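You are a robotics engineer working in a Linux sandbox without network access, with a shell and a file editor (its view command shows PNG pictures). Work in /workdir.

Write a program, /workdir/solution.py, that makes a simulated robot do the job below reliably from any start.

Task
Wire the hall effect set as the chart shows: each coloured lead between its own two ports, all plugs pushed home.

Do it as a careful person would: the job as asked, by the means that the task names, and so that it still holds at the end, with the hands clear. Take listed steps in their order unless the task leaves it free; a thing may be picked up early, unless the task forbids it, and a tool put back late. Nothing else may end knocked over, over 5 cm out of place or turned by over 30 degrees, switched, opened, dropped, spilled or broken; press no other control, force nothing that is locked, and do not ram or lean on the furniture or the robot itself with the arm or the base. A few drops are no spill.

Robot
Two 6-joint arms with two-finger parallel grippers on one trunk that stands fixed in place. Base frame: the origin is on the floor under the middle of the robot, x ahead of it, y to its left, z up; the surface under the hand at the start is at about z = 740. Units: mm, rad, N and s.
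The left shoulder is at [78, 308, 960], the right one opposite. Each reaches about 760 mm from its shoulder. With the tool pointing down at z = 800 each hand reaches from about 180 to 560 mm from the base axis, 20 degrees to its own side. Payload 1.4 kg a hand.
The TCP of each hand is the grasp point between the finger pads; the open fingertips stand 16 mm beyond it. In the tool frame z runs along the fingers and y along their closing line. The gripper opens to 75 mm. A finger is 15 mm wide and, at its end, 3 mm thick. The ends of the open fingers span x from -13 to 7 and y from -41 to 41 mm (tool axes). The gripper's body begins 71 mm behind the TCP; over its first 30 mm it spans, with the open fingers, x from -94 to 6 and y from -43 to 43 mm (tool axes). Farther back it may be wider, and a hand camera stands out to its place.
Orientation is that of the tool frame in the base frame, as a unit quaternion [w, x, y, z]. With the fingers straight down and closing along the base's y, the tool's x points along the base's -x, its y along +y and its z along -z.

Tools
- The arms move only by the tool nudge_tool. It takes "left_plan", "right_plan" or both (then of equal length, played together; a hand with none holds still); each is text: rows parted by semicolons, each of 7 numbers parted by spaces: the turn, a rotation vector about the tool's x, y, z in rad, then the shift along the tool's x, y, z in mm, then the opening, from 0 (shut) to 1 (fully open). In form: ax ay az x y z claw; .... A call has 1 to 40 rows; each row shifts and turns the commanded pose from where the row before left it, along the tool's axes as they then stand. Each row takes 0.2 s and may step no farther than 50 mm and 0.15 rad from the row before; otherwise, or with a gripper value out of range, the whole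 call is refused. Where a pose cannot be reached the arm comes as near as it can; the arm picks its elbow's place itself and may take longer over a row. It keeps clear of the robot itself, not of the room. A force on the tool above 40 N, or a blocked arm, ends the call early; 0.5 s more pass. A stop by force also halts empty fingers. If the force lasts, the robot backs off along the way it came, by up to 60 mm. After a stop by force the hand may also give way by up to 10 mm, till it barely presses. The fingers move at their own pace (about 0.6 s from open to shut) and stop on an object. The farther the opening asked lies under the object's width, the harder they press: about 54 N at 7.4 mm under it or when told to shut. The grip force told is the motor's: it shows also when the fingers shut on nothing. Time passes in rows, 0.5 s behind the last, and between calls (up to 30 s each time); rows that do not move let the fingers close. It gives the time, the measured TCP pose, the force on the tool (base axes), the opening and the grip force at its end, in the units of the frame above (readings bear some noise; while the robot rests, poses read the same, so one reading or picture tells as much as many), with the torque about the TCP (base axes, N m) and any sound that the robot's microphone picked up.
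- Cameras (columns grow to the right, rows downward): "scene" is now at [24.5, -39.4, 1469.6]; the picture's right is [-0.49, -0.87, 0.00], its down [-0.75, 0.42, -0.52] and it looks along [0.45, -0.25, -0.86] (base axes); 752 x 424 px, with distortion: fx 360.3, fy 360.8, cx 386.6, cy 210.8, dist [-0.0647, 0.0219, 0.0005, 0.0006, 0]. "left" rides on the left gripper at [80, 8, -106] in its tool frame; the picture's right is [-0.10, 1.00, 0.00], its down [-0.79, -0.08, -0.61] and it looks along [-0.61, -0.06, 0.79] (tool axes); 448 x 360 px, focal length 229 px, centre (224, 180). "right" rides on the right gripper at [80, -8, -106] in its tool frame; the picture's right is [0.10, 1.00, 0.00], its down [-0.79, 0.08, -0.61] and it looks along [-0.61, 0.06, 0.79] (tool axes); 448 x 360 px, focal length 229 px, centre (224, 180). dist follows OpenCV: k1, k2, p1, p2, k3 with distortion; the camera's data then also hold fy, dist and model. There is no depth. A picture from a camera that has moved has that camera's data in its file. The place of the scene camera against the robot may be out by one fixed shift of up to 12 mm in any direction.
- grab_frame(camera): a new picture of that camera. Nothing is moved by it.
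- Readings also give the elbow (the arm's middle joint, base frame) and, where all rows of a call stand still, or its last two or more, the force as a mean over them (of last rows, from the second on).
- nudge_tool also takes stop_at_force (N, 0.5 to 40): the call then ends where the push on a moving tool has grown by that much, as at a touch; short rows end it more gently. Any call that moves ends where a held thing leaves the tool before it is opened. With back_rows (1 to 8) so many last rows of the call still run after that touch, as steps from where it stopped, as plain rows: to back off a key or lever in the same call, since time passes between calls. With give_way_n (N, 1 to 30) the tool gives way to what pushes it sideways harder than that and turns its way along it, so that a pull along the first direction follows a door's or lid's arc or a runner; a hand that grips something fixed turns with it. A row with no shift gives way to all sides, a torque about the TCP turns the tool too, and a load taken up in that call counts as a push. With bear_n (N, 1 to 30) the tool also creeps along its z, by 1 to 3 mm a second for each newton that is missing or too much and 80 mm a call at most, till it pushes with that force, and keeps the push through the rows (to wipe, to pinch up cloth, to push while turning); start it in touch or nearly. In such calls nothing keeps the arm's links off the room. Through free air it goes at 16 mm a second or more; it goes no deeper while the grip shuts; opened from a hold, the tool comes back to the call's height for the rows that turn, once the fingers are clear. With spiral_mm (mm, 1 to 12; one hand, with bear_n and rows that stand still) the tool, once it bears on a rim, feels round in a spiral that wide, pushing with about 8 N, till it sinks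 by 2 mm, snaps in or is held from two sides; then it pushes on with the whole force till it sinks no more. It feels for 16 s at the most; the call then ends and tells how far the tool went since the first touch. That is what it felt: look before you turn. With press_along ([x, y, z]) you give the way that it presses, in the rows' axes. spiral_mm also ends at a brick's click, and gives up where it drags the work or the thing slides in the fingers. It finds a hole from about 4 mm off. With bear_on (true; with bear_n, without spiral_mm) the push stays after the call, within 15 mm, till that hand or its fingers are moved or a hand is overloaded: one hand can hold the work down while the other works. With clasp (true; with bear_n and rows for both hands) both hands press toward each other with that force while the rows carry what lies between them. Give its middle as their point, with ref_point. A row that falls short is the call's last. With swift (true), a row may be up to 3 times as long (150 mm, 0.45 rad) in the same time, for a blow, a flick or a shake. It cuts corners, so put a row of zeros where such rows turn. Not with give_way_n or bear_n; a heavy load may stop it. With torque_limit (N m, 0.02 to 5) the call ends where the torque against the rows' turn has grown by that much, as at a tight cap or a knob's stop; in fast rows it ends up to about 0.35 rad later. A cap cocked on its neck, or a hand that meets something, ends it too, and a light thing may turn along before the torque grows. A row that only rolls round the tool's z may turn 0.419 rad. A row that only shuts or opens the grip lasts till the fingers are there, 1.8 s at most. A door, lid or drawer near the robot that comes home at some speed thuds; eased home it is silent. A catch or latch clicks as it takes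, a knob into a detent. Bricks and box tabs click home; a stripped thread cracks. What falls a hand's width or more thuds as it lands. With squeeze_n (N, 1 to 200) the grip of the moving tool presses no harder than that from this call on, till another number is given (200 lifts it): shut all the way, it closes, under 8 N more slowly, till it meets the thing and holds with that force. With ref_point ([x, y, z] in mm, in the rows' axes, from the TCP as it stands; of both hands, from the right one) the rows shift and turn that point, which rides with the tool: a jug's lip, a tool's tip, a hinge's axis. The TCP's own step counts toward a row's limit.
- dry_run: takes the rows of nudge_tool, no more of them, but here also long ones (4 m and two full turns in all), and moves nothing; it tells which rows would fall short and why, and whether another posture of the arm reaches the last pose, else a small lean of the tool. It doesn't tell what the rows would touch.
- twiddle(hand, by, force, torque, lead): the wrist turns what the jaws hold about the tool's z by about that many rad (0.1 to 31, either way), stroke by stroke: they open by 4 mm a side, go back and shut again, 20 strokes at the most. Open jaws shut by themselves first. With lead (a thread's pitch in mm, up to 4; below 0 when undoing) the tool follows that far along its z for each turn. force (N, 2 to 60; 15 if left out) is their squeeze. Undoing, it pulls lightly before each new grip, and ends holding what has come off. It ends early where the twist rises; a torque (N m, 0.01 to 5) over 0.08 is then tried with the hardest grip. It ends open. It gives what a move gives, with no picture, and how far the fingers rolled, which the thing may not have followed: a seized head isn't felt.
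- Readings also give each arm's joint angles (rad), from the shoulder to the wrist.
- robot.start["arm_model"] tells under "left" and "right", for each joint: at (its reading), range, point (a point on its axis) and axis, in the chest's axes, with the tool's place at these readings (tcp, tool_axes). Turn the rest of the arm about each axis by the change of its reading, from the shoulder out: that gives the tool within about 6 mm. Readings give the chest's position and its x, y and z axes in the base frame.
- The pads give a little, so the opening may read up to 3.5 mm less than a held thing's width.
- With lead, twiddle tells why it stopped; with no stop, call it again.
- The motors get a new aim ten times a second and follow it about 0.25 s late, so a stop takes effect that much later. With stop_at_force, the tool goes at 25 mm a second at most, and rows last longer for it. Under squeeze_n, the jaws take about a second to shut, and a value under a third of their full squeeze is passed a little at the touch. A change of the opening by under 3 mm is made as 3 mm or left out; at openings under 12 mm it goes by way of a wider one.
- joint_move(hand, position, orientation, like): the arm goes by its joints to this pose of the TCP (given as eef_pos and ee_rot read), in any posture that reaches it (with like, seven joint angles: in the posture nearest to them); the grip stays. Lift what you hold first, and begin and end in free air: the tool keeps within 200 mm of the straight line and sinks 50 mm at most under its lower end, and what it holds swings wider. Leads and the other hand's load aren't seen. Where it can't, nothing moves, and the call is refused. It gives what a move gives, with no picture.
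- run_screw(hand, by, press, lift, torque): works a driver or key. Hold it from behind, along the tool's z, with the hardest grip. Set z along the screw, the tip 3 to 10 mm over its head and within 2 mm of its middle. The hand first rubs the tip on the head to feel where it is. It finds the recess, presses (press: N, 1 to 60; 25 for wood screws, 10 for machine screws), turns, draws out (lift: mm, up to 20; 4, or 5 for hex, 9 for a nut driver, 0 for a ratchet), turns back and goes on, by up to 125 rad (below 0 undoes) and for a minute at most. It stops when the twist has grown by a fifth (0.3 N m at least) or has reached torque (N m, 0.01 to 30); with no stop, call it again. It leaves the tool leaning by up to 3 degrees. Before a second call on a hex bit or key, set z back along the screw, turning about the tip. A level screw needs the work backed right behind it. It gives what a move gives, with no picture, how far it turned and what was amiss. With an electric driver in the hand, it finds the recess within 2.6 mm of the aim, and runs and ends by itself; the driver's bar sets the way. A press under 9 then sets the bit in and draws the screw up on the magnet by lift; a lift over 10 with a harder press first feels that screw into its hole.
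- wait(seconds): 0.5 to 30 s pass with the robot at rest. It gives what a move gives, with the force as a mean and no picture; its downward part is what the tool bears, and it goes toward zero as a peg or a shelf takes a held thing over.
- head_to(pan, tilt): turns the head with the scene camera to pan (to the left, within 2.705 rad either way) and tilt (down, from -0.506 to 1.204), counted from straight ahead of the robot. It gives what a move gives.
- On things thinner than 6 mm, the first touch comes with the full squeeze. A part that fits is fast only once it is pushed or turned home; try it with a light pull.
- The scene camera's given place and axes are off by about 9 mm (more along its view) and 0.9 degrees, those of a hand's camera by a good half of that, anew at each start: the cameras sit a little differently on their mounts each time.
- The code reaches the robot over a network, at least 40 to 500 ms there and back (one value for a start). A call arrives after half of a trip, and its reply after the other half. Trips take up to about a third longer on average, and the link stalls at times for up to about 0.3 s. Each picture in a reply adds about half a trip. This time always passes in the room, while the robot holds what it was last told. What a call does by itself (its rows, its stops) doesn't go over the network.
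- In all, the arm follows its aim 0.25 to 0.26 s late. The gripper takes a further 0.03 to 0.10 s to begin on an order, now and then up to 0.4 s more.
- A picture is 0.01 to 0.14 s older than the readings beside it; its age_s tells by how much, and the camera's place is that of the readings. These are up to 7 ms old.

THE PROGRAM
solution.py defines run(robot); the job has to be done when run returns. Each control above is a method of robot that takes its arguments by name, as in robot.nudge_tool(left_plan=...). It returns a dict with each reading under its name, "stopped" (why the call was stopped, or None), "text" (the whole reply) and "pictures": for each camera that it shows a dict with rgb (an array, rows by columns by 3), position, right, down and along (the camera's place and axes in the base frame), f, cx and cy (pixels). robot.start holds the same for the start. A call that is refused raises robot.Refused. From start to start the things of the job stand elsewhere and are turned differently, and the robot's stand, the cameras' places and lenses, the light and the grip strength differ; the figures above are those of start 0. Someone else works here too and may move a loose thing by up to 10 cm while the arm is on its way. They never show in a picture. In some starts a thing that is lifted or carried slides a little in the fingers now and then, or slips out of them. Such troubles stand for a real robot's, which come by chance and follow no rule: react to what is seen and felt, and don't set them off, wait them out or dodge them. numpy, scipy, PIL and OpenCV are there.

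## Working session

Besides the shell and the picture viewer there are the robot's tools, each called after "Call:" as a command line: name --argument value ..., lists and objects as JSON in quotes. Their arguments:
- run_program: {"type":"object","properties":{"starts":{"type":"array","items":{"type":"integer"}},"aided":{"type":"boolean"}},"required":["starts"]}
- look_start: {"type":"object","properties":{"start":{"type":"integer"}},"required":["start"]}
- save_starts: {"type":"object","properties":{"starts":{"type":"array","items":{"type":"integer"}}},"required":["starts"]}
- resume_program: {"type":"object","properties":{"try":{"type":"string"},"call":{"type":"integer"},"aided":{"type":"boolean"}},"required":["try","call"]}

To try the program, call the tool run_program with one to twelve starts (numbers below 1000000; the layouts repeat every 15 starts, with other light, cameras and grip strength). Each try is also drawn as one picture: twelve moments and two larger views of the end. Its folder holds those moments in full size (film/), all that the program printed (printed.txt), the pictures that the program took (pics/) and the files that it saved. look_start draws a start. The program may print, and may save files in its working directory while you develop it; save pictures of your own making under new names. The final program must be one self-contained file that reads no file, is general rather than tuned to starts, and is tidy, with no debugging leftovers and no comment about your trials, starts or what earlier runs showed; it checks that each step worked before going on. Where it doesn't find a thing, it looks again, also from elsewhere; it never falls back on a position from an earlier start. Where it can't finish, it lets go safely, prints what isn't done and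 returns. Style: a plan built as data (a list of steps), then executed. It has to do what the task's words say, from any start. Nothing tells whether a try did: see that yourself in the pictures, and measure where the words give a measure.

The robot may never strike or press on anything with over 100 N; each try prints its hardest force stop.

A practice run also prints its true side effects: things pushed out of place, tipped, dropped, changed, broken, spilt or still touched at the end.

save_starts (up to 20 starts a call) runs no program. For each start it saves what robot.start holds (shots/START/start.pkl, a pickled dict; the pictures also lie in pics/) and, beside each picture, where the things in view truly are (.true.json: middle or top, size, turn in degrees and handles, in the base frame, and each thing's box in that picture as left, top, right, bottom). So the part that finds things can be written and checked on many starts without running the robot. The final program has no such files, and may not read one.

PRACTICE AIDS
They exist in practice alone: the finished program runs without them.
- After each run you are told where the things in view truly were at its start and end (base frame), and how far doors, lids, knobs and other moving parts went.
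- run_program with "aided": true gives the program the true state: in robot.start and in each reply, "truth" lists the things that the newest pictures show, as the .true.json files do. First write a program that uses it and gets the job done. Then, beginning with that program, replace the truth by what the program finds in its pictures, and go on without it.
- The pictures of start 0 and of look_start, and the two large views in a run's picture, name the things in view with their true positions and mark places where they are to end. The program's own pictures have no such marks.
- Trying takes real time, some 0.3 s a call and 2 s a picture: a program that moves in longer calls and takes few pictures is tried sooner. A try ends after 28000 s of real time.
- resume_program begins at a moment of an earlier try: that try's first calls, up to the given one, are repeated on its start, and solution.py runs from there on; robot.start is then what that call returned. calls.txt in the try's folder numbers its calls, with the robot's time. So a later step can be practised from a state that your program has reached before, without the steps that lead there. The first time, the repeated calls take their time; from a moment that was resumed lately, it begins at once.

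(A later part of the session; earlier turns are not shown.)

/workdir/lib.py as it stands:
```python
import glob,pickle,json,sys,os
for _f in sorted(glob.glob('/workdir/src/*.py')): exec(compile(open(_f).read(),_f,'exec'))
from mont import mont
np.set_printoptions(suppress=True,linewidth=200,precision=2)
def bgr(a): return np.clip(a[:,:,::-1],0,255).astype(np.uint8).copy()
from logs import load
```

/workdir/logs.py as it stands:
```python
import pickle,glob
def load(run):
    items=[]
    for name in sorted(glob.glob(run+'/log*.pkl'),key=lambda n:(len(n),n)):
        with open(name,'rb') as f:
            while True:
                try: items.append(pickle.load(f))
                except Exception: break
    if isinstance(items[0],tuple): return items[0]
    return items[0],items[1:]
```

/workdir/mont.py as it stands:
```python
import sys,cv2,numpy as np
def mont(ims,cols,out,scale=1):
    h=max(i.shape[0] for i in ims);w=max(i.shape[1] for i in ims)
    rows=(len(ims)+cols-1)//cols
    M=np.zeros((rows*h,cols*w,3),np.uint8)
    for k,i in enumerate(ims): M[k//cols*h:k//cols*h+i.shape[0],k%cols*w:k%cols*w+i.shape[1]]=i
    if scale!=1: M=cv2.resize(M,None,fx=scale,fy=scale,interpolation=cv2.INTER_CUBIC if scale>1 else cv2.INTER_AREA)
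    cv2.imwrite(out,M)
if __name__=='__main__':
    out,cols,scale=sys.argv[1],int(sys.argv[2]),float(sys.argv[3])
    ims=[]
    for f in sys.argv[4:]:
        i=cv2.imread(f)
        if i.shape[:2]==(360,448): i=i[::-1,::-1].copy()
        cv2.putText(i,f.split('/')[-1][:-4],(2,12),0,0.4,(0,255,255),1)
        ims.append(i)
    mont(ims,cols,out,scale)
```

```bash
cd /workdir && grep -v '^ *$' runs/028_start57/printed.txt | cut -c1-170 | head -230
```

```text
[60 #46] pick right black plug at -70, -104, turned 0 tilt 0.5 back False cost 0.9
[77 #53] insert 6
    try 3 #56 fit 0.44 pitch -0 pin [ 1.8 -0.4  1.7] sock 4 roll 0.0 touch [ 1.4 -0.2  1.3] ([528.0, -33.0, 775.0], -90.0, 90) 3:4.3(-12) 11:9.1(-6) IN
    home 14:14.3!(-2) 17:14.9!(0)
[104 #70] pick left black cord at -140, 5, turned -10 tilt 0.25 back False cost 6.8 lead 70 plug [-78.  -7.]
    held risk 0.7 width 2.0
[120 #77] draw_out left black cord at -208, 105, turned 0 tilt 0.25 back False cost 6.8 lead 70 plug [-145.  105.]
[132 #84] pick left black plug at -135, 112, turned 9 tilt 0.5 back False cost 1.0
[147 #91] insert 2
    try OUT- #94 fit 0.50 pitch -0 pin [ 1.7  0.4 -1.7] sock 5 roll 0.0 touch [ 1.1  0.4 -1.4] ([526.0, 190.0, 775.0], -91.0, 90) 3:2.9(-14) 11:6.0(-10) IN
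    home 14:11.7(-5) 17:12.1(-4) 20:17.3!(0) 22:17.8!(0)
[184 #112] pick left blue plug at -123, 286, turned -1 tilt 0.5 back False cost 0.7
[199 #119] lift_out [-129.77  -41.1   465.  ]
blue lead: the hand is held back by 23 mm
[207 #121] set_down left blue plug at -118, 282, turned -1 tilt 0.5 back False cost 0.7
[217 #127] pick left blue plug at -192, 94, turned -81 tilt 0.5 back False cost 1.1
[234 #134] lift_out [-129.94  -41.11  465.  ]
blue lead: the hand is held back by 16 mm
[242 #136] set_down left blue plug at -186, 92, turned -81 tilt 0.5 back False cost 1.6
[258 #145] pick left blue plug at -191, 67, turned -69 tilt 0.5 back False cost 8.4
blue lead: the blue plug at -185, 65, turned -70 lies too close to another cord
[272 #151] pick left blue cord at -186, 177, turned -87 tilt 0.25 back False cost 7.3 lead 80 plug [-182.  105.]
    held risk 0.6 width 1.8
[289 #158] draw_out left blue cord at -233, -30, turned 0 tilt 0.25 back False cost 7.3 lead 80 plug [-161.  -30.]
[306 #166] pick left blue plug at -151, -21, turned -3 tilt 0.5 back False cost 1.0
[322 #173] lift_out [-64.08  59.46 465.  ]
[333 #176] insert 7
blue lead: the hand is held back by 15 mm
[336 #177] set_down left blue plug at -145, -21, turned -3 tilt 0.5 back False cost 1.4
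[351 #186] pick right blue plug at -133, 107, turned 41 tilt 0.5 back False cost 0.7
[367 #193] insert 7
    try 4 #196 fit 0.59 pitch 0 pin [-0.7  0.1  0.4] sock 5 roll 0.0 touch [ 2.3 -0.6  0.4] ([528.0, -78.0, 776.0], -90.0, 90) 3:4.6(-12) 11:9.8(-6) IN
    home 14:13.6(-3) 17:16.3!(0) 20:15.8!(0)
[398 #212] pick left blue cord at -160, -37, turned -40 tilt 0.25 back False cost 7.0 lead 100 plug [-91. -95.]
blue lead: the fingers closed to 0.0 mm on the blue cord at -169, -48, turned -40
[420 #223] pick left blue cord at -129, -42, turned -47 tilt 0.45 back False cost 8.1 lead 80 plug [-80. -95.]
blue lead: the blue cord at -144, -56, turned -41 lies too close to another cord
[432 #229] pick left blue cord at -168, -11, turned -21 tilt 0.25 back False cost 8.6 lead 130 plug [-58. -53.]
    held risk 0.6 width 1.8
[448 #236] draw_out left blue cord at -232, -54, turned -26 tilt 0.25 back False cost 8.6 lead 130 plug [-127. -105.]
[461 #243] pick right blue plug at -102, -61, turned 29 tilt 0.5 back False cost 4.1
blue lead: the blue plug at -95, -61, turned 27 lies too close to another cord
[471 #248] pick right blue plug at -102, -62, turned 27 tilt 0.5 back False cost 8.9
    held risk 8.2 width 9.5
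[485 #255] insert 10
blue lead: the hand is held back by 22 mm
[489 #257] set_down right blue plug at -95, -61, turned 27 tilt 0.5 back False cost 8.9
[503 #267] pick right blue plug at -88, -79, turned -59 tilt 0.3 back True cost 9.2
blue lead: the blue plug at -84, -78, turned -57 cannot be taken as it lies
[518 #273] pick left red plug at -137, 248, turned 22 tilt 0.5 back False cost 1.0
[533 #280] lift_out [-122.47  153.12  465.  ]
[544 #283] insert 1
    try OUT+ #285 fit 0.52 pitch -1 pin [ 0.1 -0.7 -0.2] sock 3 roll 0.0 touch [-1.4  0.6 -1.8] ([527.0, 235.0, 773.0], -89.0, 90) 3:-2.1(-16) 11:-2.0(-16) miss
    try OUT+ #292 fit 0.53 pitch -1 pin [ 0.1 -0.7 -0.2] sock 3 roll 0.0 touch [-2.9  0.5 -0.8] ([526.0, 235.0, 775.0], -89.0, 90) 3:0.1(-13) 11:3.2(-10) IN
    home 14:8.8(-5) 17:9.6(-4) 20:13.4!(0) 22:13.6!(0)
[590 #309] pick left red plug at -166, 169, turned -35 tilt 0.5 back False cost 0.8
[605 #316] insert 4
    try 1 #319 fit 0.61 pitch -0 pin [-0.6 -0.7  0.5] sock 2 roll 0.0 touch [-2.8  3.9 -2.5] ([525.0, 62.0, 773.0], -89.0, 89) 3:-1.4(-16) 11:-1.6(-16) miss
    try 1 #326 fit 0.60 pitch 0 pin [-1.2 -0.5  1.2] sock 2 roll 0.0 touch [-2.3  0.  -2. ] ([526.0, 58.0, 773.0], -89.0, 88) 3:-1.4(-16) 11:-2.0(-16) miss
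    try 1 #333 fit 0.60 pitch -0 pin [-1.2 -0.5  0.9] sock 2 roll 0.0 touch [-2.3 -0.2  0.6] ([526.0, 57.0, 776.0], -89.0, 89) 3:-1.4(-16) 11:4.7(-9) IN
    home 14:10.4(-4) 17:13.7!(0) 20:14.9!(0)
[658 #348] pick right yellow plug at -140, -253, turned -18 tilt 0.5 back False cost 0.9
[673 #355] insert 9
    try HI #358 fit 0.50 pitch -0 pin [-0.3 -0.6 -0.7] sock 3 roll 0.0 touch [ 2.3 -0.9  0.2] ([528.0, -211.0, 776.0], -90.0, 90) 3:5.3(-11) 11:10.6(-5) IN
    home 14:16.3!(0) 17:15.7!(0)
[698 #371] pick right yellow plug at -83, -158, turned -14 tilt 0.5 back False cost 1.0
[713 #378] insert 5
    try 2 #381 fit 0.54 pitch 0 pin [-0.6  0.5  0.7] sock 1 roll 0.2 touch [ 0.2 -0.1  0.6] ([528.0, 12.0, 775.0], -90.0, 89) 3:1.9(-13) 11:4.5(-10) IN
    home 14:10.1(-5) 17:10.6(-4) 20:14.8!(0) 22:15.3!(0)
[750 #399] pick right white plug at -161, 22, turned 15 tilt 0.5 back False cost 0.9
[765 #406] lift_out [ -90.53 -252.08  465.  ]
white lead: the hand is held back by 14 mm
[774 #408] set_down right white plug at -153, 20, turned 17 tilt 0.5 back False cost 1.1
[788 #417] pick right white plug at -180, -172, turned -47 tilt 0.5 back False cost 1.3
[803 #424] lift_out [ -90.68 -252.11  465.  ]
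[815 #427] insert 8
    try PROBE #429 fit 0.56 pitch -0 pin [0.9 0.5 0.1] sock 1 roll 0.0 touch [ 0.1 -1.6 -0.2] ([527.0, -125.0, 774.0], -91.0, 89) 3:-0.3(-16) 11:-0.9(-16) miss
    try PROBE #436 fit 0.54 pitch 0 pin [0.9 0.1 0.3] sock 1 roll 0.0 touch [ 0.3 -0.2  0.3] ([528.0, -123.0, 775.0], -90.0, 90) 3:2.7(-12) 11:4.1(-11) 13W:10.8(-5) IN
    home 14:11.3(-4) 17:13.7(-2) 20:15.4!(0) 22:15.2!(0)
[867 #456] pick right white plug at -171, -270, turned -58 tilt 0.5 back False cost 1.3
[882 #463] insert 11
    try FIELD #466 fit 0.48 pitch -0 pin [-0.4  0.1 -1. ] sock 0 roll 0.0 touch [ 1.4  1.7 -1.1] ([527.0, -298.0, 775.0], 90.0, 90) 3:1.2(-16) 11:5.7(-11) IN
    home 14:11.1(-5) 17:11.8(-5) 20:12.2(-4) 22:12.7(-3) 24:15.9!(0) 22:15.7!(0)
[926 #488] pick right green plug at -192, -297, turned -26 tilt 0.5 back False cost 0.9
[941 #495] lift_out [-165.87  155.95  465.  ]
[954 #498] insert 3
    try SHIELD #500 fit 0.63 pitch -0 pin [-0.1 -0.1 -0.3] sock 1 roll 0.4 touch [ 1.3 -0.6  1.1]  3:2.5 11:9.1 IN
    home 14:15.1! 17:17.2!
[979 #513] pick left green plug at -225, -2, turned -70 tilt 0.5 back False cost 0.9
[994 #520] insert 0
    try GUARD #523 fit 0.56 pitch -1 pin [ 0.6 -0.7 -0.8] sock 0 roll 0.0 touch [-2.6  2.2 -4. ]  3:-1.7 11:-1.5 miss
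    try GUARD #530 fit 0.54 pitch -1 pin [ 0.6 -0.1 -1. ] sock 0 roll 0.0 touch [-2.5 -0.9 -0.4]  3:-1.3 11:-0.6 13W:11.6 IN
    home 14:14.7! 17:15.0!
    gaps #552 GUARD -0.10 OUT+ -0.03 OUT- 0.04
    gaps #562 SHIELD -0.08 1 0.16 2 0.71
    gaps #569 3 0.06 4 -0.07 PROBE 0.37
    gaps #576 HI -0.08 LO ? FIELD 0.61
[1098 #580] pick right blue cord at -85, -82, turned 128 tilt 0.25 back False cost 19.8 lead 160 plug [-157.   10.]
blue lead: the blue cord at -85, -82, turned 128 is not there
blue lead: no part of the blue lead is seen within reach
[1112 #586] pick right blue plug at -107, -38, turned 111 tilt 0.5 back False cost 7.6
blue lead: the fingers closed to 2.0 mm on the blue plug at -118, -22, turned 93
[1135 #597] pick right blue cord at -90, -57, turned 71 tilt 0.25 back False cost 19.6 lead 140 plug [-52.  53.]
blue lead: the blue cord at -85, -59, turned 71 cannot be taken as it lies
[1147 #603] pick right blue cord at -91, -57, turned 71 tilt 0.25 back False cost 24.9 lead 140 plug [-52.  53.]
blue lead: the blue cord at -85, -59, turned 71 cannot be taken as it lies
[1159 #609] pick right blue cord at -91, -58, turned 66 tilt 0.25 back False cost 29.4 lead 140 plug [-44.  49.]
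blue lead: the blue cord at -85, -61, turned 66 cannot be taken as it lies
[1170 #615] pick right blue cord at -90, -56, turned 69 tilt 0.25 back False cost 34.3 lead 140 plug [-49.  53.]
blue lead: the blue cord at -85, -59, turned 69 cannot be taken as it lies
[1182 #621] pick right blue plug at -102, -41, turned -168 tilt 0.5 back True cost 15.1
blue lead: the fingers closed to 1.8 mm on the blue plug at -87, -44, turned -156
[1201 #631] pick right blue plug at -113, -29, turned 110 tilt 0.5 back False cost 12.6
blue lead: the fingers closed to 2.0 mm on the blue plug at -110, -13, turned 92
[1223 #642] pick right blue cord at -88, -55, turned 65 tilt 0.45 back False cost 45.6 lead 140 plug [-38.  51.]
blue lead: the blue cord at -82, -58, turned 65 cannot be taken as it lies
[1234 #648] pick right blue cord at -88, -53, turned 65 tilt 0.45 back False cost 50.1 lead 140 plug [-38.  53.]
blue lead: the blue cord at -81, -56, turned 65 cannot be taken as it lies
[1246 #653] pick right blue plug at -114, -30, turned 114 tilt 0.5 back False cost 24.3
blue lead: the blue plug at -114, -30, turned 114 is not there
    gaps #665 GUARD -0.10 OUT+ -0.08 OUT- 0.14
    gaps #675 SHIELD 0.03 1 -0.27 2 0.23
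    gaps #682 3 -0.13 4 -0.15 PROBE 0.28
    gaps #689 HI -0.04 LO ? FIELD 0.04
[1321 #692] pick right blue plug at -114, -30, turned 114 tilt 0.5 back False cost 34.3
blue lead: the blue plug at -114, -30, turned 114 is not there
[1334 #698] pick right blue cord at -88, -55, turned 63 tilt 0.25 back False cost 55.3 lead 140 plug [-36.  50.]
blue lead: the blue cord at -83, -57, turned 63 cannot be taken as it lies
[1346 #704] pick right blue cord at -89, -54, turned 62 tilt 0.25 back False cost 59.8 lead 140 plug [-34.  49.]
blue lead: the blue cord at -82, -58, turned 68 cannot be taken as it lies
[1358 #709] pick right blue plug at -114, -31, turned 115 tilt 0.5 back False cost 44.0
blue lead: the blue plug at -114, -31, turned 115 is not there
[1372 #715] pick right blue cord at -88, -55, turned 63 tilt 0.25 back False cost 65.5 lead 140 plug [-36.  50.]
blue lead: the blue cord at -83, -58, turned 63 cannot be taken as it lies
[1384 #720] pick right blue plug at -114, -31, turned 115 tilt 0.5 back False cost 54.1
blue lead: the fingers closed to 1.8 mm on the blue plug at -115, -21, turned 85
[1406 #731] pick right blue plug at -121, -71, turned -79 tilt 0.5 back True cost 3.8
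    held risk 2.6 width 9.5
[1422 #738] set_down right blue plug at -193, -150, turned -57 tilt 0.5 back True cost 3.8
blue lead: the hand is held back by 30 mm
[1426 #740] set_down right blue plug at -116, -72, turned -78 tilt 0.5 back True cost 4.5
[1441 #750] pick left blue plug at -128, -70, turned -79 tilt 0.5 back False cost 9.2
blue lead: the blue plug at -122, -72, turned -79 lies too close to another cord
[1454 #756] pick left blue plug at -128, -70, turned -78 tilt 0.5 back False cost 13.9
blue lead: the blue plug at -120, -73, turned -79 lies too close to another cord
[1468 #766] pick right blue cord at -131, -10, turned -115 tilt 0.25 back True cost 15.1 lead 60 plug [-154.  -59.]
    held risk 2.7 width 1.0
[1485 #773] draw_out right blue cord at -147, -180, turned -57 tilt 0.25 back True cost 15.1 lead 60 plug [-118. -225.]
[1501 #781] pick left blue plug at -173, -133, turned 145 tilt 0.5 back True cost 13.2
blue lead: the blue plug at -155, -144, turned 150 lies too close to another cord
[1515 #786] pick right blue plug at -144, -155, turned -38 tilt 0.5 back False cost 12.4
blue lead: the blue plug at -137, -157, turned -37 lies too close to another cord
    gaps #795 GUARD -0.16 OUT+ 0.10 OUT- 0.06
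    gaps #805 SHIELD -0.16 1 -0.21 2 0.42
    gaps #812 3 -0.08 4 -0.14 PROBE 0.22
    gaps #819 HI -0.01 LO ? FIELD 0.01
[1583 #823] pick left blue plug at -173, -134, turned 146 tilt 0.5 back True cost 18.2
blue lead: the blue plug at -173, -134, turned 146 is not there
[1600 #829] pick right blue cord at -185, -103, turned -103 tilt 0.25 back True cost 14.8 lead 70 plug [-199. -165.]
blue lead: the blue cord at -177, -105, turned -97 lies too close to another cord
[1612 #834] pick right blue plug at -144, -155, turned -38 tilt 0.5 back False cost 17.4
blue lead: the blue plug at -137, -157, turned -39 lies too close to another cord
[1621 #840] pick right blue cord at -155, -79, turned -167 tilt 0.25 back True cost 18.4 lead 110 plug [-251. -101.]
blue lead: the blue cord at -153, -84, turned -156 lies too close to another cord
[1632 #846] pick right blue cord at -181, -94, turned -124 tilt 0.25 back True cost 19.3 lead 80 plug [-221. -154.]
blue lead: the blue cord at -174, -99, turned -124 lies too close to another cord
[1643 #851] pick right blue plug at -145, -154, turned -38 tilt 0.5 back False cost 22.4
    857 heard: thud
blue lead: the fingers closed to 2.2 mm on the blue plug at -134, -154, turned -29
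[1661 #862] pick right blue cord at -117, -70, turned 35 tilt 0.25 back False cost 28.8 lead 70 plug [-66. -33.]
    held risk 0.6 width 1.5
[1677 #869] draw_out right blue cord at -183, -277, turned -26 tilt 0.25 back False cost 28.8 lead 70 plug [-126. -304.]
blue lead: the hand is held back by 91 mm
[1683 #870] set_down right blue cord at -116, -70, turned 64 tilt 0.25 back False cost 29.0 lead 70 plug [-89. -14.]
[1699 #878] pick right blue plug at -145, -119, turned -65 tilt 0.5 back False cost 1.7
[1714 #885] insert 10
    try LO #888 fit 0.43 pitch -0 pin [-0.3  0.1 -0.8] sock 0 roll 0.0 touch [-0.5 -1.6 -1. ] ([528.0, -256.0, 775.0], 90.0, 90) 3:-0.5(-15) 11:3.3(-11) IN
    home 14:8.7(-5) 17:9.2(-5) 20:9.7(-4) 22:12.7!(-1) 22:13.7!(0)
    gaps #914 GUARD -0.04 OUT+ -0.02 OUT- 0.07
    gaps #921 SHIELD 0.23 1 0.16 2 0.27
    gaps #928 3 -0.17 4 -0.18 PROBE 0.35
    gaps #935 HI 0.11 LO -0.23 FIELD 0.12
FILLED 12 time 1813 calls 937
```

```bash
cd /workdir && cat sc2.py sc.py; python3 sc2.py 028_57:110 028_57:125 028_57:143 028_57:184 028_57:210 028_57:241 028_57:265 028_57:578 028_57:729
```

```text
# sc2.py run:call ... : last scene picture before a call, warped on the plane of the ports (z=35), with a mm grid
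from lib import *
ims=[];cache={}
for a in sys.argv[1:]:
    run,call=a.split(':'); run='runs/'+run.replace('_','_start')
    if run not in cache: cache={run:load(run)}
    st,LOG=cache[run]
    l=[l for l in LOG if l['kind']=='pic' and l['cam']=='scene' and l['call']<=int(call)][-1]
    v=View(l['pic']); bench,fit=find_bench(v); v=v.moved(inverse(bench)@v.frame)
    g=plane_grid(np.array([30.,350,35]),-LEFT,-AHEAD,np.arange(0,700,.5),np.arange(0,170,.5))
    im=bgr(np.clip(sample(v.rgb,v.project(g))/255,0,1)**.7*255)
    for x in (0,-20,-40,-60): im[(30-x)*2,::8]=(255,0,255)
    cv2.putText(im,f"{a} {l['call']}",(2,12),0,.5,(0,255,255),1); ims.append(im)
mont(ims,1,'v/a.png')
# sc.py RUN lo hi [cols] : scene pictures (cropped to the bench) between two calls
from lib import *
st,LOG=load(sys.argv[1]); lo,hi=int(sys.argv[2]),int(sys.argv[3]); cols=int(sys.argv[4]) if len(sys.argv)>4 else 2
ims=[];bench=None;last=None
for l in LOG:
    if l['kind']=='pic' and l['cam']=='scene':
        v=View(l['pic'])
        if bench is None: bench,_=find_bench(v)
        if not lo<=l['call']<=hi: continue
        if last is not None and l['call']-last<4: last=l['call']; continue
        last=l['call']
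        p=v.project(apply(bench,grid([-340,30],[-430,430],[0,60])))
        x0,y0=np.maximum(p.min(0),0).astype(int); x1,y1=p.max(0).astype(int)
        im=cv2.resize(bgr(v.rgb[y0:y1,x0:x1]),(760,int(760*(y1-y0)/(min(x1,752)-x0))),interpolation=cv2.INTER_CUBIC)
        cv2.putText(im,str(l['call']),(2,14),0,.5,(0,255,255),1); ims.append(im)
mont(ims[:8],cols,'v/a.png'); print(len(ims))
```

```bash
cd /workdir && python3 sc.py runs/028_start57 100 275 2
```

```text
13
```

View /workdir/v/a.png

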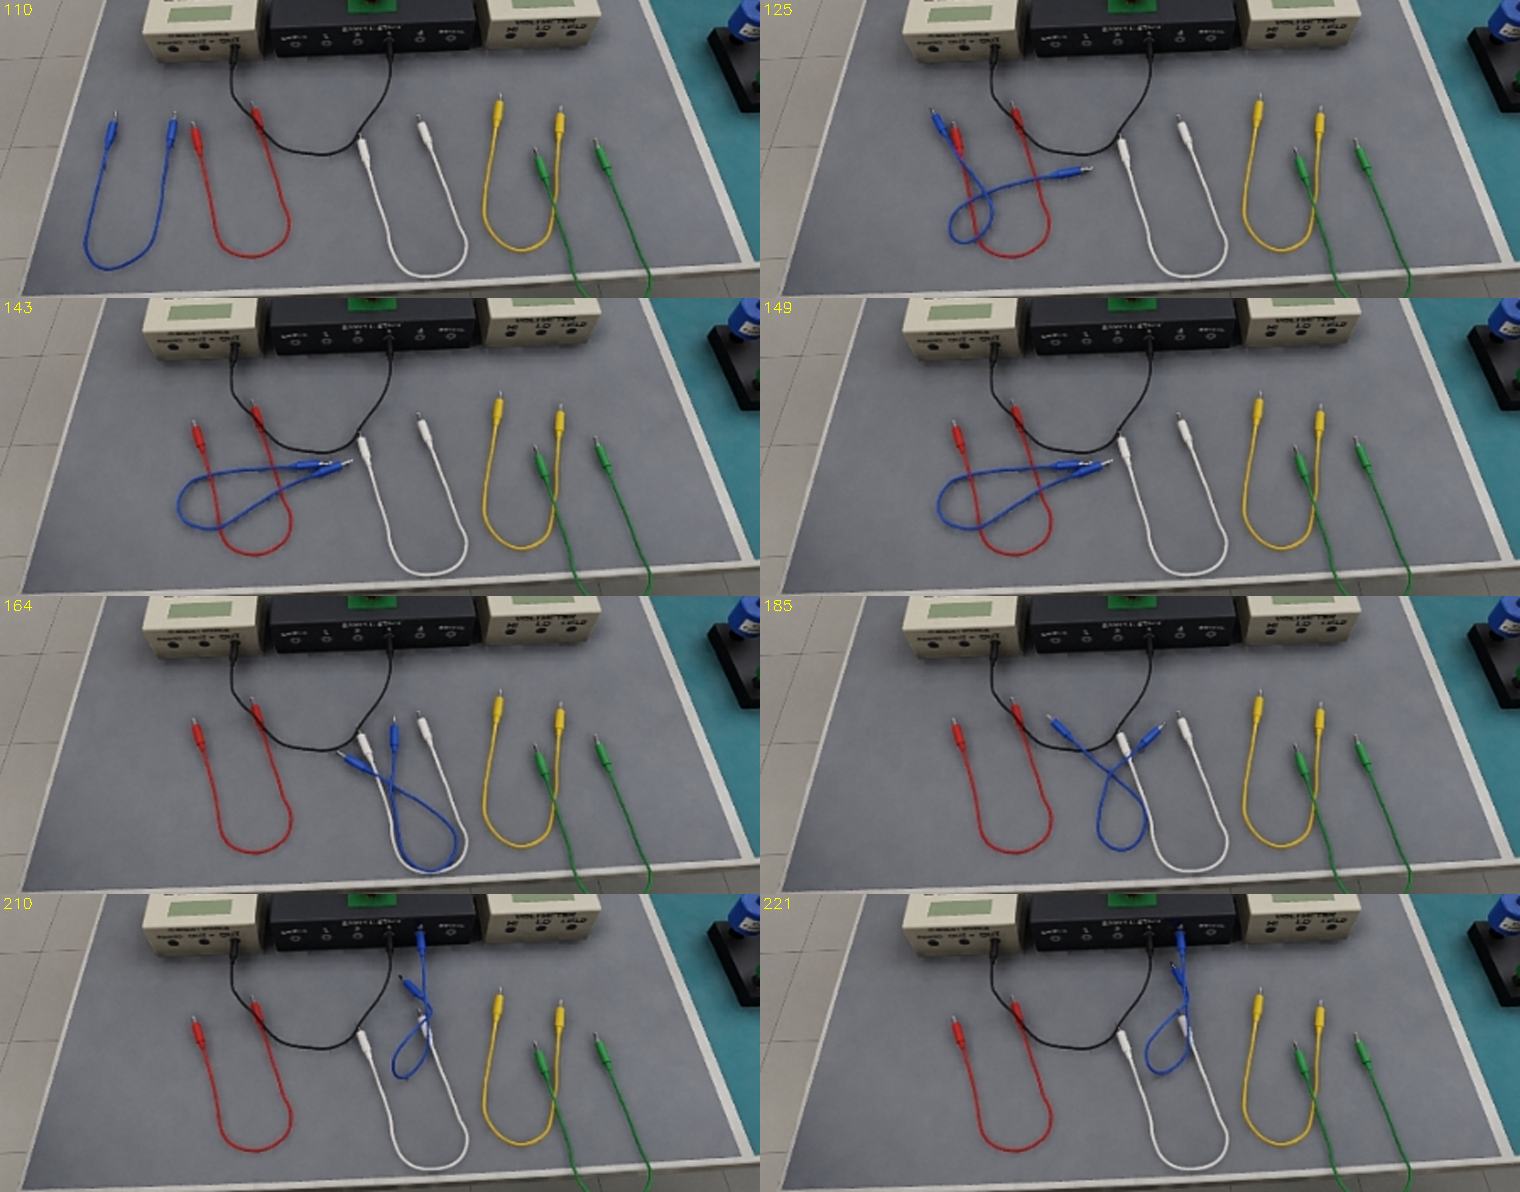

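```bash
cd /workdir && cat lib.py | head -40; cat > an12.py <<'E'
from lib import *
import glob
for run in sorted(glob.glob('runs/'+sys.argv[1]+'_*')):
    st,LOG=load(run)
    step=None; n=0
    for l in LOG:
        if l['kind']=='step': step=l; n=0
        if l['kind']=='call': last=l
        if l['kind']=='move' and step and step['name'] in('lift_out','insert','draw_out','set_down'):
            n+=1
            e=np.linalg.norm(l['err'][:3])
            if e>float(sys.argv[2]) and l['rest']:
                s=l['side']
                print(run[-2:],last['call'],step['name'],n,s,'rest',l['rest'],'err',l['err'][:3].round(0),'dj',((l['joints']-l['path'][-1])*1000).round(0),'c-q',((l['c']-l['q'])*1000).round(0),'F',last['reply'][s+'_force'])
E
python3 an12.py 028 11
```

```text
import glob,pickle,json,sys,os
for _f in sorted(glob.glob('/workdir/src/*.py')): exec(compile(open(_f).read(),_f,'exec'))
from mont import mont
np.set_printoptions(suppress=True,linewidth=200,precision=2)
def bgr(a): return np.clip(a[:,:,::-1],0,255).astype(np.uint8).copy()
from logs import load
52 198 lift_out 1 left rest 4 err [  2.  -2. -11.] dj [ 0. 11. 14. -3. -2. -3.] c-q [  6.  13. -32.  18. -20. -10.] F [-4.9, 6.4, -8.6]
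54 86 insert 2 right rest 1 err [10. -3.  7.] dj [ -2.   1. -26.  -1.  -1.   1.] c-q [  7.  20.  -3. -27.  14.  10.] F [-5.4, 0.2, 2.8]
54 355 insert 1 left rest 1 err [-8.  3. -8.] dj [ 3. 10. 12. 11.  1.  3.] c-q [ -7.  25. -20. -33. -11. -13.] F [-8.0, 3.3, 2.1]
56 156 insert 2 right rest 1 err [6. 5. 8.] dj [  4.  -5. -18.  -4.   0.  -1.] c-q [-10.  29.  -9. -18. -18.  -9.] F [-6.7, -2.1, 3.5]
57 121 lift_out 1 left rest 4 err [-16.   5.  17.] dj [ 19. -67.  48. -19.  12. -30.] c-q [ -8.  85. -70.  46. -30.  11.] F [-7.4, 5.9, -9.5]
57 122 set_down 1 left rest 1 err [14.  0. 15.] dj [-15. -27. -15. -13. -30.  -2.] c-q [  4.  45.  28. -12.   3.  16.] F [0.5, -0.3, 3.9]
57 136 lift_out 1 left rest 4 err [-15.  -2.   3.] dj [ 28. -41.  45.  -5.  12. -16.] c-q [-11.  90. -77.  44. -35.  24.] F [-5.6, 7.0, -9.2]
57 137 set_down 1 left rest 1 err [9. 5. 6.] dj [-19. -11. -13.  12.   0. -30.] c-q [ 10.  60.  30. -34. -22.  19.] F [0.8, -1.3, 2.0]
57 159 draw_out 1 left rest 3 err [ 2.  3. 11.] dj [  5. -36.  23. -11.  34. -11.] c-q [  8.  87. -59.  53. -10.  28.] F [-10.1, 12.2, -4.2]
57 177 insert 1 left rest 1 err [ 7.  2. 13.] dj [ -9. -19. -15.  14.  -6. -28.] c-q [  1.  70. -23. -22. -25.  26.] F [-9.0, 5.1, 2.1]
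57 237 draw_out 1 left rest 3 err [ -5.   2. -10.] dj [ 5. 25. -7. 22.  3.  3.] c-q [ -8.   5. -22.  26.   9.  -8.] F [-7.0, 5.9, -4.4]
57 257 insert 1 right rest 1 err [-1. 22.  1.] dj [ 23.  -1.   4. -15. -63.  24.] c-q [-28.  25. -25. -10.  85.  -3.] F [-6.6, 5.2, 1.4]
57 408 lift_out 1 right rest 4 err [  2.  -3. -14.] dj [-11.  13.  16.   6.  -6.  -1.] c-q [  1.  11. -28. -28. -11.  -7.] F [-5.4, 0.2, -5.1]
57 740 set_down 1 right rest 1 err [30. -3.  2.] dj [-18.  -5. -11. -89.  30. -11.] c-q [ 7. 37. 17. 68. -7. -3.] F [2.6, 0.6, 3.2]
57 870 draw_out 1 right rest 3 err [19. 89. -9.] dj [ 109.   42.    8. -136. -252.   52.] c-q [-113.  -67.   -2.  120.  277.  -42.] F [13.8, 22.3, -10.5]
57 871 set_down 1 right rest 1 err [ -1. -11.  -3.] dj [-4. -2. 15.  4. 46.  4.] c-q [  7.  36.  -9. -17. -12. -14.] F [0.8, 0.0, 3.6]
59 348 lift_out 1 right rest 4 err [  2.  -3. -11.] dj [-7. 20. -1. 16. -4. -2.] c-q [ -3.  11. -13. -43. -11. -14.] F [-5.9, 2.8, -7.2]
62 94 draw_out 1 left rest 3 err [ 34.  -2. -63.] dj [ -34.  113.   49. -183.   30.   10.] c-q [ 31. -83. -69. 212. -48.  -0.] F [-4.9, 12.7, -24.9]
62 111 draw_out 1 right rest 3 err [ 32.  -8. -62.] dj [ -39.  134.   22. -186.   44.    3.] c-q [  42. -158.   -5.  160.  -23.    8.] F [25.5, 9.4, -23.2]
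62 337 insert 20 left rest 1 err [-9.  5. -9.] dj [ 1.  3. 26.  3.  2.  6.] c-q [ -9.  25.  -7. -27. -18. -11.] F [-7.1, 2.7, 2.1]
63 138 insert 5 right rest 1 err [ 4.  7. 28.] dj [  8. -49. -16.  24.   5.   3.] c-q [-14.  75.  28. -52. -18.  -8.] F [-6.7, -1.8, 11.5]
63 161 draw_out 2 left rest 1 err [42.  2. 11.] dj [ -23.   -6.  -24. -107.   79.  -13.] c-q [ 27.  31.  36.  90. -68.  23.] F [6.2, 3.0, 2.8]
```

```bash
cd /workdir && cat > an13.py <<'E'
from lib import *
st,LOG=load('runs/'+sys.argv[1].replace('_','_start')); lo,hi=int(sys.argv[2]),int(sys.argv[3]); side=sys.argv[4]
last=None
for l in LOG:
    if l['kind']=='step' and lo<=l['call']<=hi: print('STEP',l['name'],l['arg'][:60])
    if l['kind']=='call':
        last=l
        if lo<=l['call']<=hi:
            t=[x for x in l['reply']['text'].splitlines() if not x.startswith(('left_','right_','chest','head p','time'))]
            print(l['call'],l['name'],list(l['kw'])[:1],len(str(list(l['kw'].values())[0]).split(';')),round(l['time'],1),l['reply'].get(side+'_force'),' | '.join(t)[:160])
    if l['kind']=='move' and lo<=last['call']<=hi and l['side']==side:
        print('     err',l['err'][:3].round(0),'c-q',((l['c']-l['q'])*1000).round(0),'q',l['q'].round(2),'lag',(l['lag'][1]*1000).round(0),(l['lag'][-1]*1000).round(0))
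E
python3 an13.py 028_57 84 140 left
```

```text
84 dry_run ['left_plan'] 10 132.0 None every row is in reach
STEP pick left black plug at -135, 112, turned 9 tilt 0.5 back False c
85 nudge_tool ['left_plan'] 15 138.2 [0.8, -0.6, 3.5] left joints allow a turn about the tool's z of: [2.793, -1.396] | stops so far: 1
     err [-1.  1. -0.] c-q [  7.  25.  14. -36.  22.   6.] q [0.56 0.55 1.88 0.42 1.91 0.67] lag [ 6. 26. 11. 27. 21. 11.] [ -5. -31. -29. -24. -18. -15.]
87 nudge_tool ['left_plan'] 5 140.7 [-0.2, -1.2, 3.7] left joints allow a turn about the tool's z of: [2.793, -1.222] | stops so far: 1
     err [ 1. -1.  3.] c-q [ -7.  27.  22. -46.  20.   8.] q [0.56 0.65 1.87 0.32 1.92 0.69] lag [ 6. 25. 11. 27. 22.  8.] [ -5. -31. -29. -31. -18. -15.]
88 nudge_tool ['left_plan'] 4 142.3 [0.5, -1.6, 3.2] left joints allow a turn about the tool's z of: [2.793, -1.222] | stops so far: 1
     err [ 3. -2.  1.] c-q [ -6.  23.  19. -37. -20.   4.] q [0.56 0.69 1.88 0.27 1.91 0.69] lag [ 6. 26. 11. 27. 22.  8.] [ -5. -31. -29. -40. -18. -15.]
89 nudge_tool ['left_plan'] 2 143.5 [-0.2, -1.6, 8.8] left joints allow a turn about the tool's z of: [2.793, -1.396] | stops so far: 1
90 nudge_tool ['left_plan'] 2 144.9 [-2.1, 0.5, 9.8] left joints allow a turn about the tool's z of: [2.793, -1.396] | stops so far: 1
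91 nudge_tool ['left_plan'] 5 146.8 [-0.6, 0.6, -4.0] left joints allow a turn about the tool's z of: [2.793, -1.396] | stops so far: 1
     err [ 0. -3. -1.] c-q [ -5. -37. -20.  22. -17.   2.] q [0.56 0.64 1.86 0.35 1.9  0.69] lag [ 6. 26. 11. 27. 22.  8.] [ -5. -31. -29. -40. -18. -15.]
STEP insert 2
92 dry_run ['left_plan'] 2 146.8 None every row is in reach
93 nudge_tool ['left_plan'] 14 150.8 [-8.2, 0.3, 0.8] left joints allow a turn about the tool's z of: [2.269, -1.745] | stops so far: 1
     err [ 2. -2. -1.] c-q [ -6.  22. -28. -29. -11. -13.] q [0.27 0.69 1.76 0.28 1.71 0.26] lag [ 6. 26. 11. 27. 22.  8.] [ -5. -31. -29. -40. -18. -15.]
95 nudge_tool ['left_plan'] 8 153.8 [-8.0, 1.4, 1.8] left joints allow a turn about the tool's z of: [2.269, -1.745] | stops so far: 1
     err [ 2. -1.  2.] c-q [ -7.  22. -18. -38. -19. -16.] q [0.26 0.73 1.67 0.33 1.71 0.24] lag [ 6. 24. 11. 27. 22.  8.] [ -6. -31. -29. -33. -18. -14.]
96 nudge_tool ['left_plan'] 3 155.3 [-8.7, 2.1, 0.6] left joints allow a turn about the tool's z of: [2.269, -1.745] | stops so far: 1
     err [-2.  0. -1.] c-q [ -7.  23. -23.  19. -16. -10.] q [0.25 0.76 1.62 0.36 1.7  0.23] lag [ 6. 23. 11. 27. 22.  8.] [ -6. -31. -23. -33. -18. -15.]
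97 nudge_tool ['left_plan'] 2 156.5 [-10.1, 0.3, 1.4] left joints allow a turn about the tool's z of: [2.269, -1.745] | stops so far: 1
98 nudge_tool ['left_plan'] 3 157.9 [-18.6, 1.3, -0.7] left joints allow a turn about the tool's z of: [2.269, -1.745] | stops so far: 1
99 nudge_tool ['left_plan'] 11 161.5 [-1.3, -0.4, 1.9] left joints allow a turn about the tool's z of: [2.269, -1.745] | stops so far: 2 | stopped in row 11 (left hand): the arm was blocked; the commanded pose is no
100 joint_move ['hand'] 1 162.5 [-2.3, -0.4, 1.1] stops so far: 2
101 nudge_tool ['left_plan'] 14 166.6 [-1.5, -0.4, 1.5] left joints allow a turn about the tool's z of: [2.269, -1.745] | stops so far: 3 | stopped in row 14 (left hand): the arm was blocked; the commanded pose is no
102 joint_move ['hand'] 1 167.7 [2.2, -0.4, 1.7] stops so far: 3
103 nudge_tool ['left_plan'] 15 172.0 [-1.0, -1.1, 1.4] left joints allow a turn about the tool's z of: [2.269, -1.745] | heard: snap | stops so far: 4 | stopped in row 15 (left hand): the arm was blocked; the comman
104 joint_move ['hand'] 1 173.1 [1.6, -0.5, 1.5] stops so far: 4
105 nudge_tool ['left_plan'] 6 175.1 [-33.1, 2.3, 0.1] left joints allow a turn about the tool's z of: [2.269, -1.745] | stops so far: 4
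106 nudge_tool ['left_plan'] 6 177.1 [-4.7, 1.2, 2.3] left joints allow a turn about the tool's z of: [2.269, -1.745] | stops so far: 4
107 nudge_tool ['left_plan'] 2 178.6 [0.0, 0.2, 0.7] left joints allow a turn about the tool's z of: [2.269, -1.745] | stops so far: 4
108 nudge_tool ['left_plan'] 4 180.2 [9.3, -1.7, -2.9] left joints allow a turn about the tool's z of: [2.269, -1.745] | stops so far: 4
     err [ 2.  1. -1.] c-q [  8. -37.  18.  29.  19.  13.] q [0.25 0.69 1.61 0.4  1.71 0.22] lag [ 6. 23. 11. 27. 22.  8.] [ -6. -31. -23. -33. -18. -15.]
109 nudge_tool ['left_plan'] 13 183.7 [-5.4, -5.8, -4.0] left joints allow a turn about the tool's z of: [1.92, -2.269] | stops so far: 4
     err [-0.  1. -2.] c-q [ -3.  16. -22.  30. -18. -17.] q [-0.77  0.1   1.74  1.41  1.59 -0.15] lag [ 6. 23. 11. 27. 22.  8.] [ -6. -31. -23. -33. -18. -15.]
111 dry_run ['left_plan'] 8 183.7 None every row is in reach
112 dry_run ['left_plan'] 18 183.7 None every row is in reach
STEP pick left blue plug at -123, 286, turned -1 tilt 0.5 back False c
113 nudge_tool ['left_plan'] 12 190.0 [1.6, -0.1, 4.4] left joints allow a turn about the tool's z of: [2.094, -2.094] | stops so far: 4
     err [ 2.  0. -0.] c-q [  6.  17.  16. -27. -17.  -4.] q [0.08 0.41 2.14 0.18 1.61 0.06] lag [ 6. 23. 11. 27. 22.  8.] [ -6. -31. -23. -33. -18. -15.]
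115 nudge_tool ['left_plan'] 5 192.5 [0.9, 2.1, 4.2] left joints allow a turn about the tool's z of: [2.269, -1.92] | stops so far: 4
     err [ 1.  1. -0.] c-q [  8.  18.  12. -22.  22.  15.] q [0.09 0.52 2.16 0.06 1.62 0.07] lag [ 6. 19. 14. 27. 22.  8.] [ -6. -31. -23. -29. -18. -15.]
116 nudge_tool ['left_plan'] 4 194.1 [2.1, 0.3, 3.7] left joints allow a turn about the tool's z of: [2.269, -1.92] | stops so far: 4
     err [1. 0. 1.] c-q [  6.  21.  14. -25.  22.  14.] q [0.09 0.55 2.16 0.02 1.62 0.07] lag [ 6. 19. 13. 27. 22.  8.] [ -6. -31. -23. -25. -18. -15.]
117 nudge_tool ['left_plan'] 2 195.4 [-0.2, 1.2, 9.7] left joints allow a turn about the tool's z of: [2.269, -1.92] | stops so far: 4
118 nudge_tool ['left_plan'] 2 196.8 [1.8, 0.9, 0.7] left joints allow a turn about the tool's z of: [2.269, -1.92] | stops so far: 4
119 nudge_tool ['left_plan'] 4 198.9 [0.5, 0.1, -4.7] left joints allow a turn about the tool's z of: [2.094, -1.92] | stops so far: 4
     err [17. -1. 20.] c-q [ 8.  4. -6. 44. 22. 10.] q [0.09 0.46 2.13 0.06 1.62 0.08] lag [ 6. 19. 13. 27. 22.  8.] [ -6. -31. -23. -25. -18. -15.]
STEP lift_out [-129.77  -41.1   465.  ]
120 dry_run ['left_plan'] 2 198.9 None every row is in reach
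121 nudge_tool ['left_plan'] 35 207.1 [-7.4, 5.9, -9.5] left joints allow a turn about the tool's z of: [2.094, -2.094] | stops so far: 4
     err [-16.   5.  17.] c-q [ -8.  85. -70.  46. -30.  11.] q [ 0.76  0.24  1.07  0.69  1.6  -0.  ] lag [ 6. 19. 13. 27. 22.  8.] [ -6. -31. -23. -25. -18. -15.]
STEP set_down left blue plug at -118, 282, turned -1 tilt 0.5 back False c
122 nudge_tool ['left_plan'] 21 212.2 [0.5, -0.3, 3.9] left joints allow a turn about the tool's z of: [2.269, -1.92] | stops so far: 4
     err [14.  0. 15.] c-q [  4.  45.  28. -12.   3.  16.] q [0.07 0.49 2.14 0.05 1.59 0.08] lag [ 4. 19. 13. 38. 22.  8.] [ -6. -31. -32. -25. -25. -15.]
123 nudge_tool ['left_plan'] 2 213.6 [-0.2, -0.9, 3.6] left joints allow a turn about the tool's z of: [2.269, -1.92] | stops so far: 4
124 nudge_tool ['left_plan'] 13 217.3 [-3.6, -6.1, -4.1] left joints allow a turn about the tool's z of: [1.92, -2.443] | stops so far: 4
     err [5. 5. 1.] c-q [13. 16. -5. 35. 29. 27.] q [-0.78  0.12  1.72  1.41  1.55 -0.2 ] lag [ 4. 35. 22. 38. 22.  8.] [ -4. -31. -32. -18. -13. -15.]
126 dry_run ['left_plan'] 10 217.3 None every row is in reach
127 dry_run ['left_plan'] 18 217.3 None every row is in reach
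STEP pick left blue plug at -192, 94, turned -81 tilt 0.5 back False c
128 nudge_tool ['left_plan'] 21 225.4 [0.6, -0.2, 3.6] left joints allow a turn about the tool's z of: [1.047, -3.142] | stops so far: 4
     err [6. 6. 8.] c-q [ 16.  61.  18. -21. -28.  13.] q [ 0.48  0.44  2.02  0.44  1.21 -0.86] lag [ 4. 35. 22. 38. 22.  8.] [ -4. -31. -32. -18. -13. -15.]
130 nudge_tool ['left_plan'] 5 227.9 [0.9, 0.3, 3.6] left joints allow a turn about the tool's z of: [1.047, -3.142] | stops so far: 4
     err [3. 4. 5.] c-q [ 21.  64.  14. -22. -23.  28.] q [ 0.48  0.55  2.03  0.33  1.19 -0.86] lag [10. 45. 22. 38. 22.  8.] [ -4. -31. -32. -20. -22.  -9.]
131 nudge_tool ['left_plan'] 4 229.5 [-0.3, 1.6, 3.9] left joints allow a turn about the tool's z of: [1.047, -2.967] | stops so far: 4
     err [4. 2. 4.] c-q [ 20.  60.  15. -26. -21.  28.] q [ 0.48  0.6   2.03  0.28  1.18 -0.86] lag [10. 49. 17. 38. 22.  8.] [ -4. -31. -32. -21. -22.  -9.]
132 nudge_tool ['left_plan'] 2 230.8 [0.0, 1.4, 7.1] left joints allow a turn about the tool's z of: [1.047, -3.142] | stops so far: 4
133 nudge_tool ['left_plan'] 2 232.2 [-1.3, 2.8, 11.5] left joints allow a turn about the tool's z of: [1.047, -3.142] | stops so far: 4
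134 nudge_tool ['left_plan'] 5 234.1 [-1.3, 1.7, -4.8] left joints allow a turn about the tool's z of: [1.222, -2.967] | stops so far: 4
     err [ 8. -6. 19.] c-q [ 18.  12. -23.  34.   4.  25.] q [ 0.48  0.51  2.    0.37  1.17 -0.86] lag [10. 49. 17. 38. 22.  8.] [ -4. -31. -32. -21. -22.  -9.]
STEP lift_out [-129.94  -41.11  465.  ]
135 dry_run ['left_plan'] 2 234.1 None every row is in reach
136 nudge_tool ['left_plan'] 34 242.0 [-5.6, 7.0, -9.2] left joints allow a turn about the tool's z of: [2.094, -2.094] | stops so far: 4
     err [-15.  -2.   3.] c-q [-11.  90. -77.  44. -35.  24.] q [0.77 0.26 1.08 0.7  1.6  0.01] lag [10. 49. 17. 38. 22.  8.] [ -4. -31. -32. -21. -22.  -9.]
STEP set_down left blue plug at -186, 92, turned -81 tilt 0.5 back False c
137 nudge_tool ['left_plan'] 18 246.5 [0.8, -1.3, 2.0] left joints allow a turn about the tool's z of: [1.047, -3.142] | stops so far: 4
     err [9. 5. 6.] c-q [ 10.  60.  30. -34. -22.  19.] q [ 0.47  0.56  2.01  0.34  1.19 -0.87] lag [ 5. 49. 17. 41. 22. 18.] [ -4. -31. -36. -21. -22.  -9.]
138 nudge_tool ['left_plan'] 5 248.3 [1.3, 0.5, 2.8] left joints allow a turn about the tool's z of: [1.222, -2.967] | stops so far: 4
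     err [6. 4. 4.] c-q [ 19.  62.  22. -24. -22.  44.] q [ 0.47  0.6   2.03  0.28  1.19 -0.87] lag [ 5. 51. 25. 41. 22. 18.] [ -3. -31. -36. -29. -22.  -6.]
139 nudge_tool ['left_plan'] 2 249.5 [-1.0, 1.1, 5.2] left joints allow a turn about the tool's z of: [1.222, -2.967] | stops so far: 4
140 nudge_tool ['left_plan'] 2 250.9 [1.1, -0.3, 7.1] left joints allow a turn about the tool's z of: [1.222, -2.967] | stops so far: 4
```

```bash
cd /workdir && cat > an14.py <<'E'
from lib import *
st,LOG=load('runs/'+sys.argv[1].replace('_','_start')); lo,hi=int(sys.argv[2]),int(sys.argv[3]); side=sys.argv[4]
for l in LOG:
    if l['kind']=='call' and lo<=l['call']<=hi:
        print('---',l['call'],l['name'],str(l['kw'])[:420])
        print('\n'.join(x for x in l['reply']['text'].splitlines() if not x.startswith(('right_' if side=='left' else 'left_','chest','head p'))))
        print({k:v for k,v in l['reply'].items() if not k.startswith(('left_','right_','text','chest','head','truth'))})
E
python3 an14.py 028_57 117 119 left; sed -n 112,122p runs/028_start57/calls.txt | cut -c1-200
```

```text
--- 117 nudge_tool {'left_plan': '-0.002539 0.038992 0.003252 13.395548 0.613730 3.457249 0.333333;0.000000 0.000000 0.000000 0.000000 0.000000 0.000000 0.333333'}
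time: 195.4
left_eef_pos: [428.1, 273.2, 746.8]
left_ee_rot: [0.204, 0.001, 0.979, 0.009]
left_force: [-0.2, 1.2, 9.7]
left_moment: [-0.15, 0.06, -0.17]
left_grip_width: 25.5
left_gripper_force: 0.1
left_joint angles: [0.087, 0.557, 0.0, 2.166, 0.012, 1.623, 0.075]
left_elbow: [219.1, 286.2, 1183.8]
left joints allow a turn about the tool's z of: [2.269, -1.92]
stops so far: 4
{'stopped': None, 'time': 195.4, "left joints allow a turn about the tool's z of": [2.269, -1.92], 'stops so far': 4}
--- 118 nudge_tool {'left_plan': '0.000000 0.000000 0.000000 0.000000 0.000000 0.000000 0.000000;0.000000 0.000000 0.000000 0.000000 0.000000 0.000000 0.000000'}
time: 196.8
left_eef_pos: [431.2, 272.9, 746.8]
left_ee_rot: [0.21, 0.0, 0.978, 0.009]
left_force: [1.8, 0.9, 0.7]
left_mean force: [0.12, 0.77, 8.2]
left_moment: [-0.07, 0.1, -0.05]
left_grip_width: 10.0
left_gripper_force: 50.5
left_joint angles: [0.087, 0.56, 0.0, 2.166, -0.005, 1.625, 0.075]
left_elbow: [220.0, 286.0, 1184.1]
left joints allow a turn about the tool's z of: [2.269, -1.92]
stops so far: 4
{'stopped': None, 'time': 196.8, "left joints allow a turn about the tool's z of": [2.269, -1.92], 'stops so far': 4}
--- 119 nudge_tool {'left_plan': '0.007673 -0.087776 -0.006322 -38.594269 -1.735559 -22.747006 0.000000;-0.000061 0.000702 0.000051 -3.554223 0.270709 -8.072875 0.000000;-0.000041 0.000468 0.000034 -2.239320 0.197506 -5.460438 0.000000;-0.000020 0.000234 0.000017 -1.079896 0.103874 -2.753053 0.000000'}
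time: 198.9
left_eef_pos: [449.6, 271.5, 787.4]
left_ee_rot: [0.244, -0.002, 0.97, 0.004]
left_force: [0.5, 0.1, -4.7]
left_moment: [-0.04, -0.12, 0.01]
left_grip_width: 9.5
left_gripper_force: 51.3
left_joint angles: [0.086, 0.456, 0.0, 2.133, 0.061, 1.62, 0.077]
left_elbow: [196.1, 288.0, 1196.9]
left joints allow a turn about the tool's z of: [2.094, -1.92]
stops so far: 4
{'stopped': None, 'time': 198.9, "left joints allow a turn about the tool's z of": [2.094, -1.92], 'stops so far': 4}
112 186.7 s dry_run
113 190.0 s nudge_tool
114 190.3 s grab_frame
115 192.5 s nudge_tool
116 194.1 s nudge_tool
117 195.4 s nudge_tool
118 196.8 s nudge_tool
119 198.9 s nudge_tool
120 199.3 s dry_run
121 207.1 s nudge_tool
122 212.2 s nudge_tool
```

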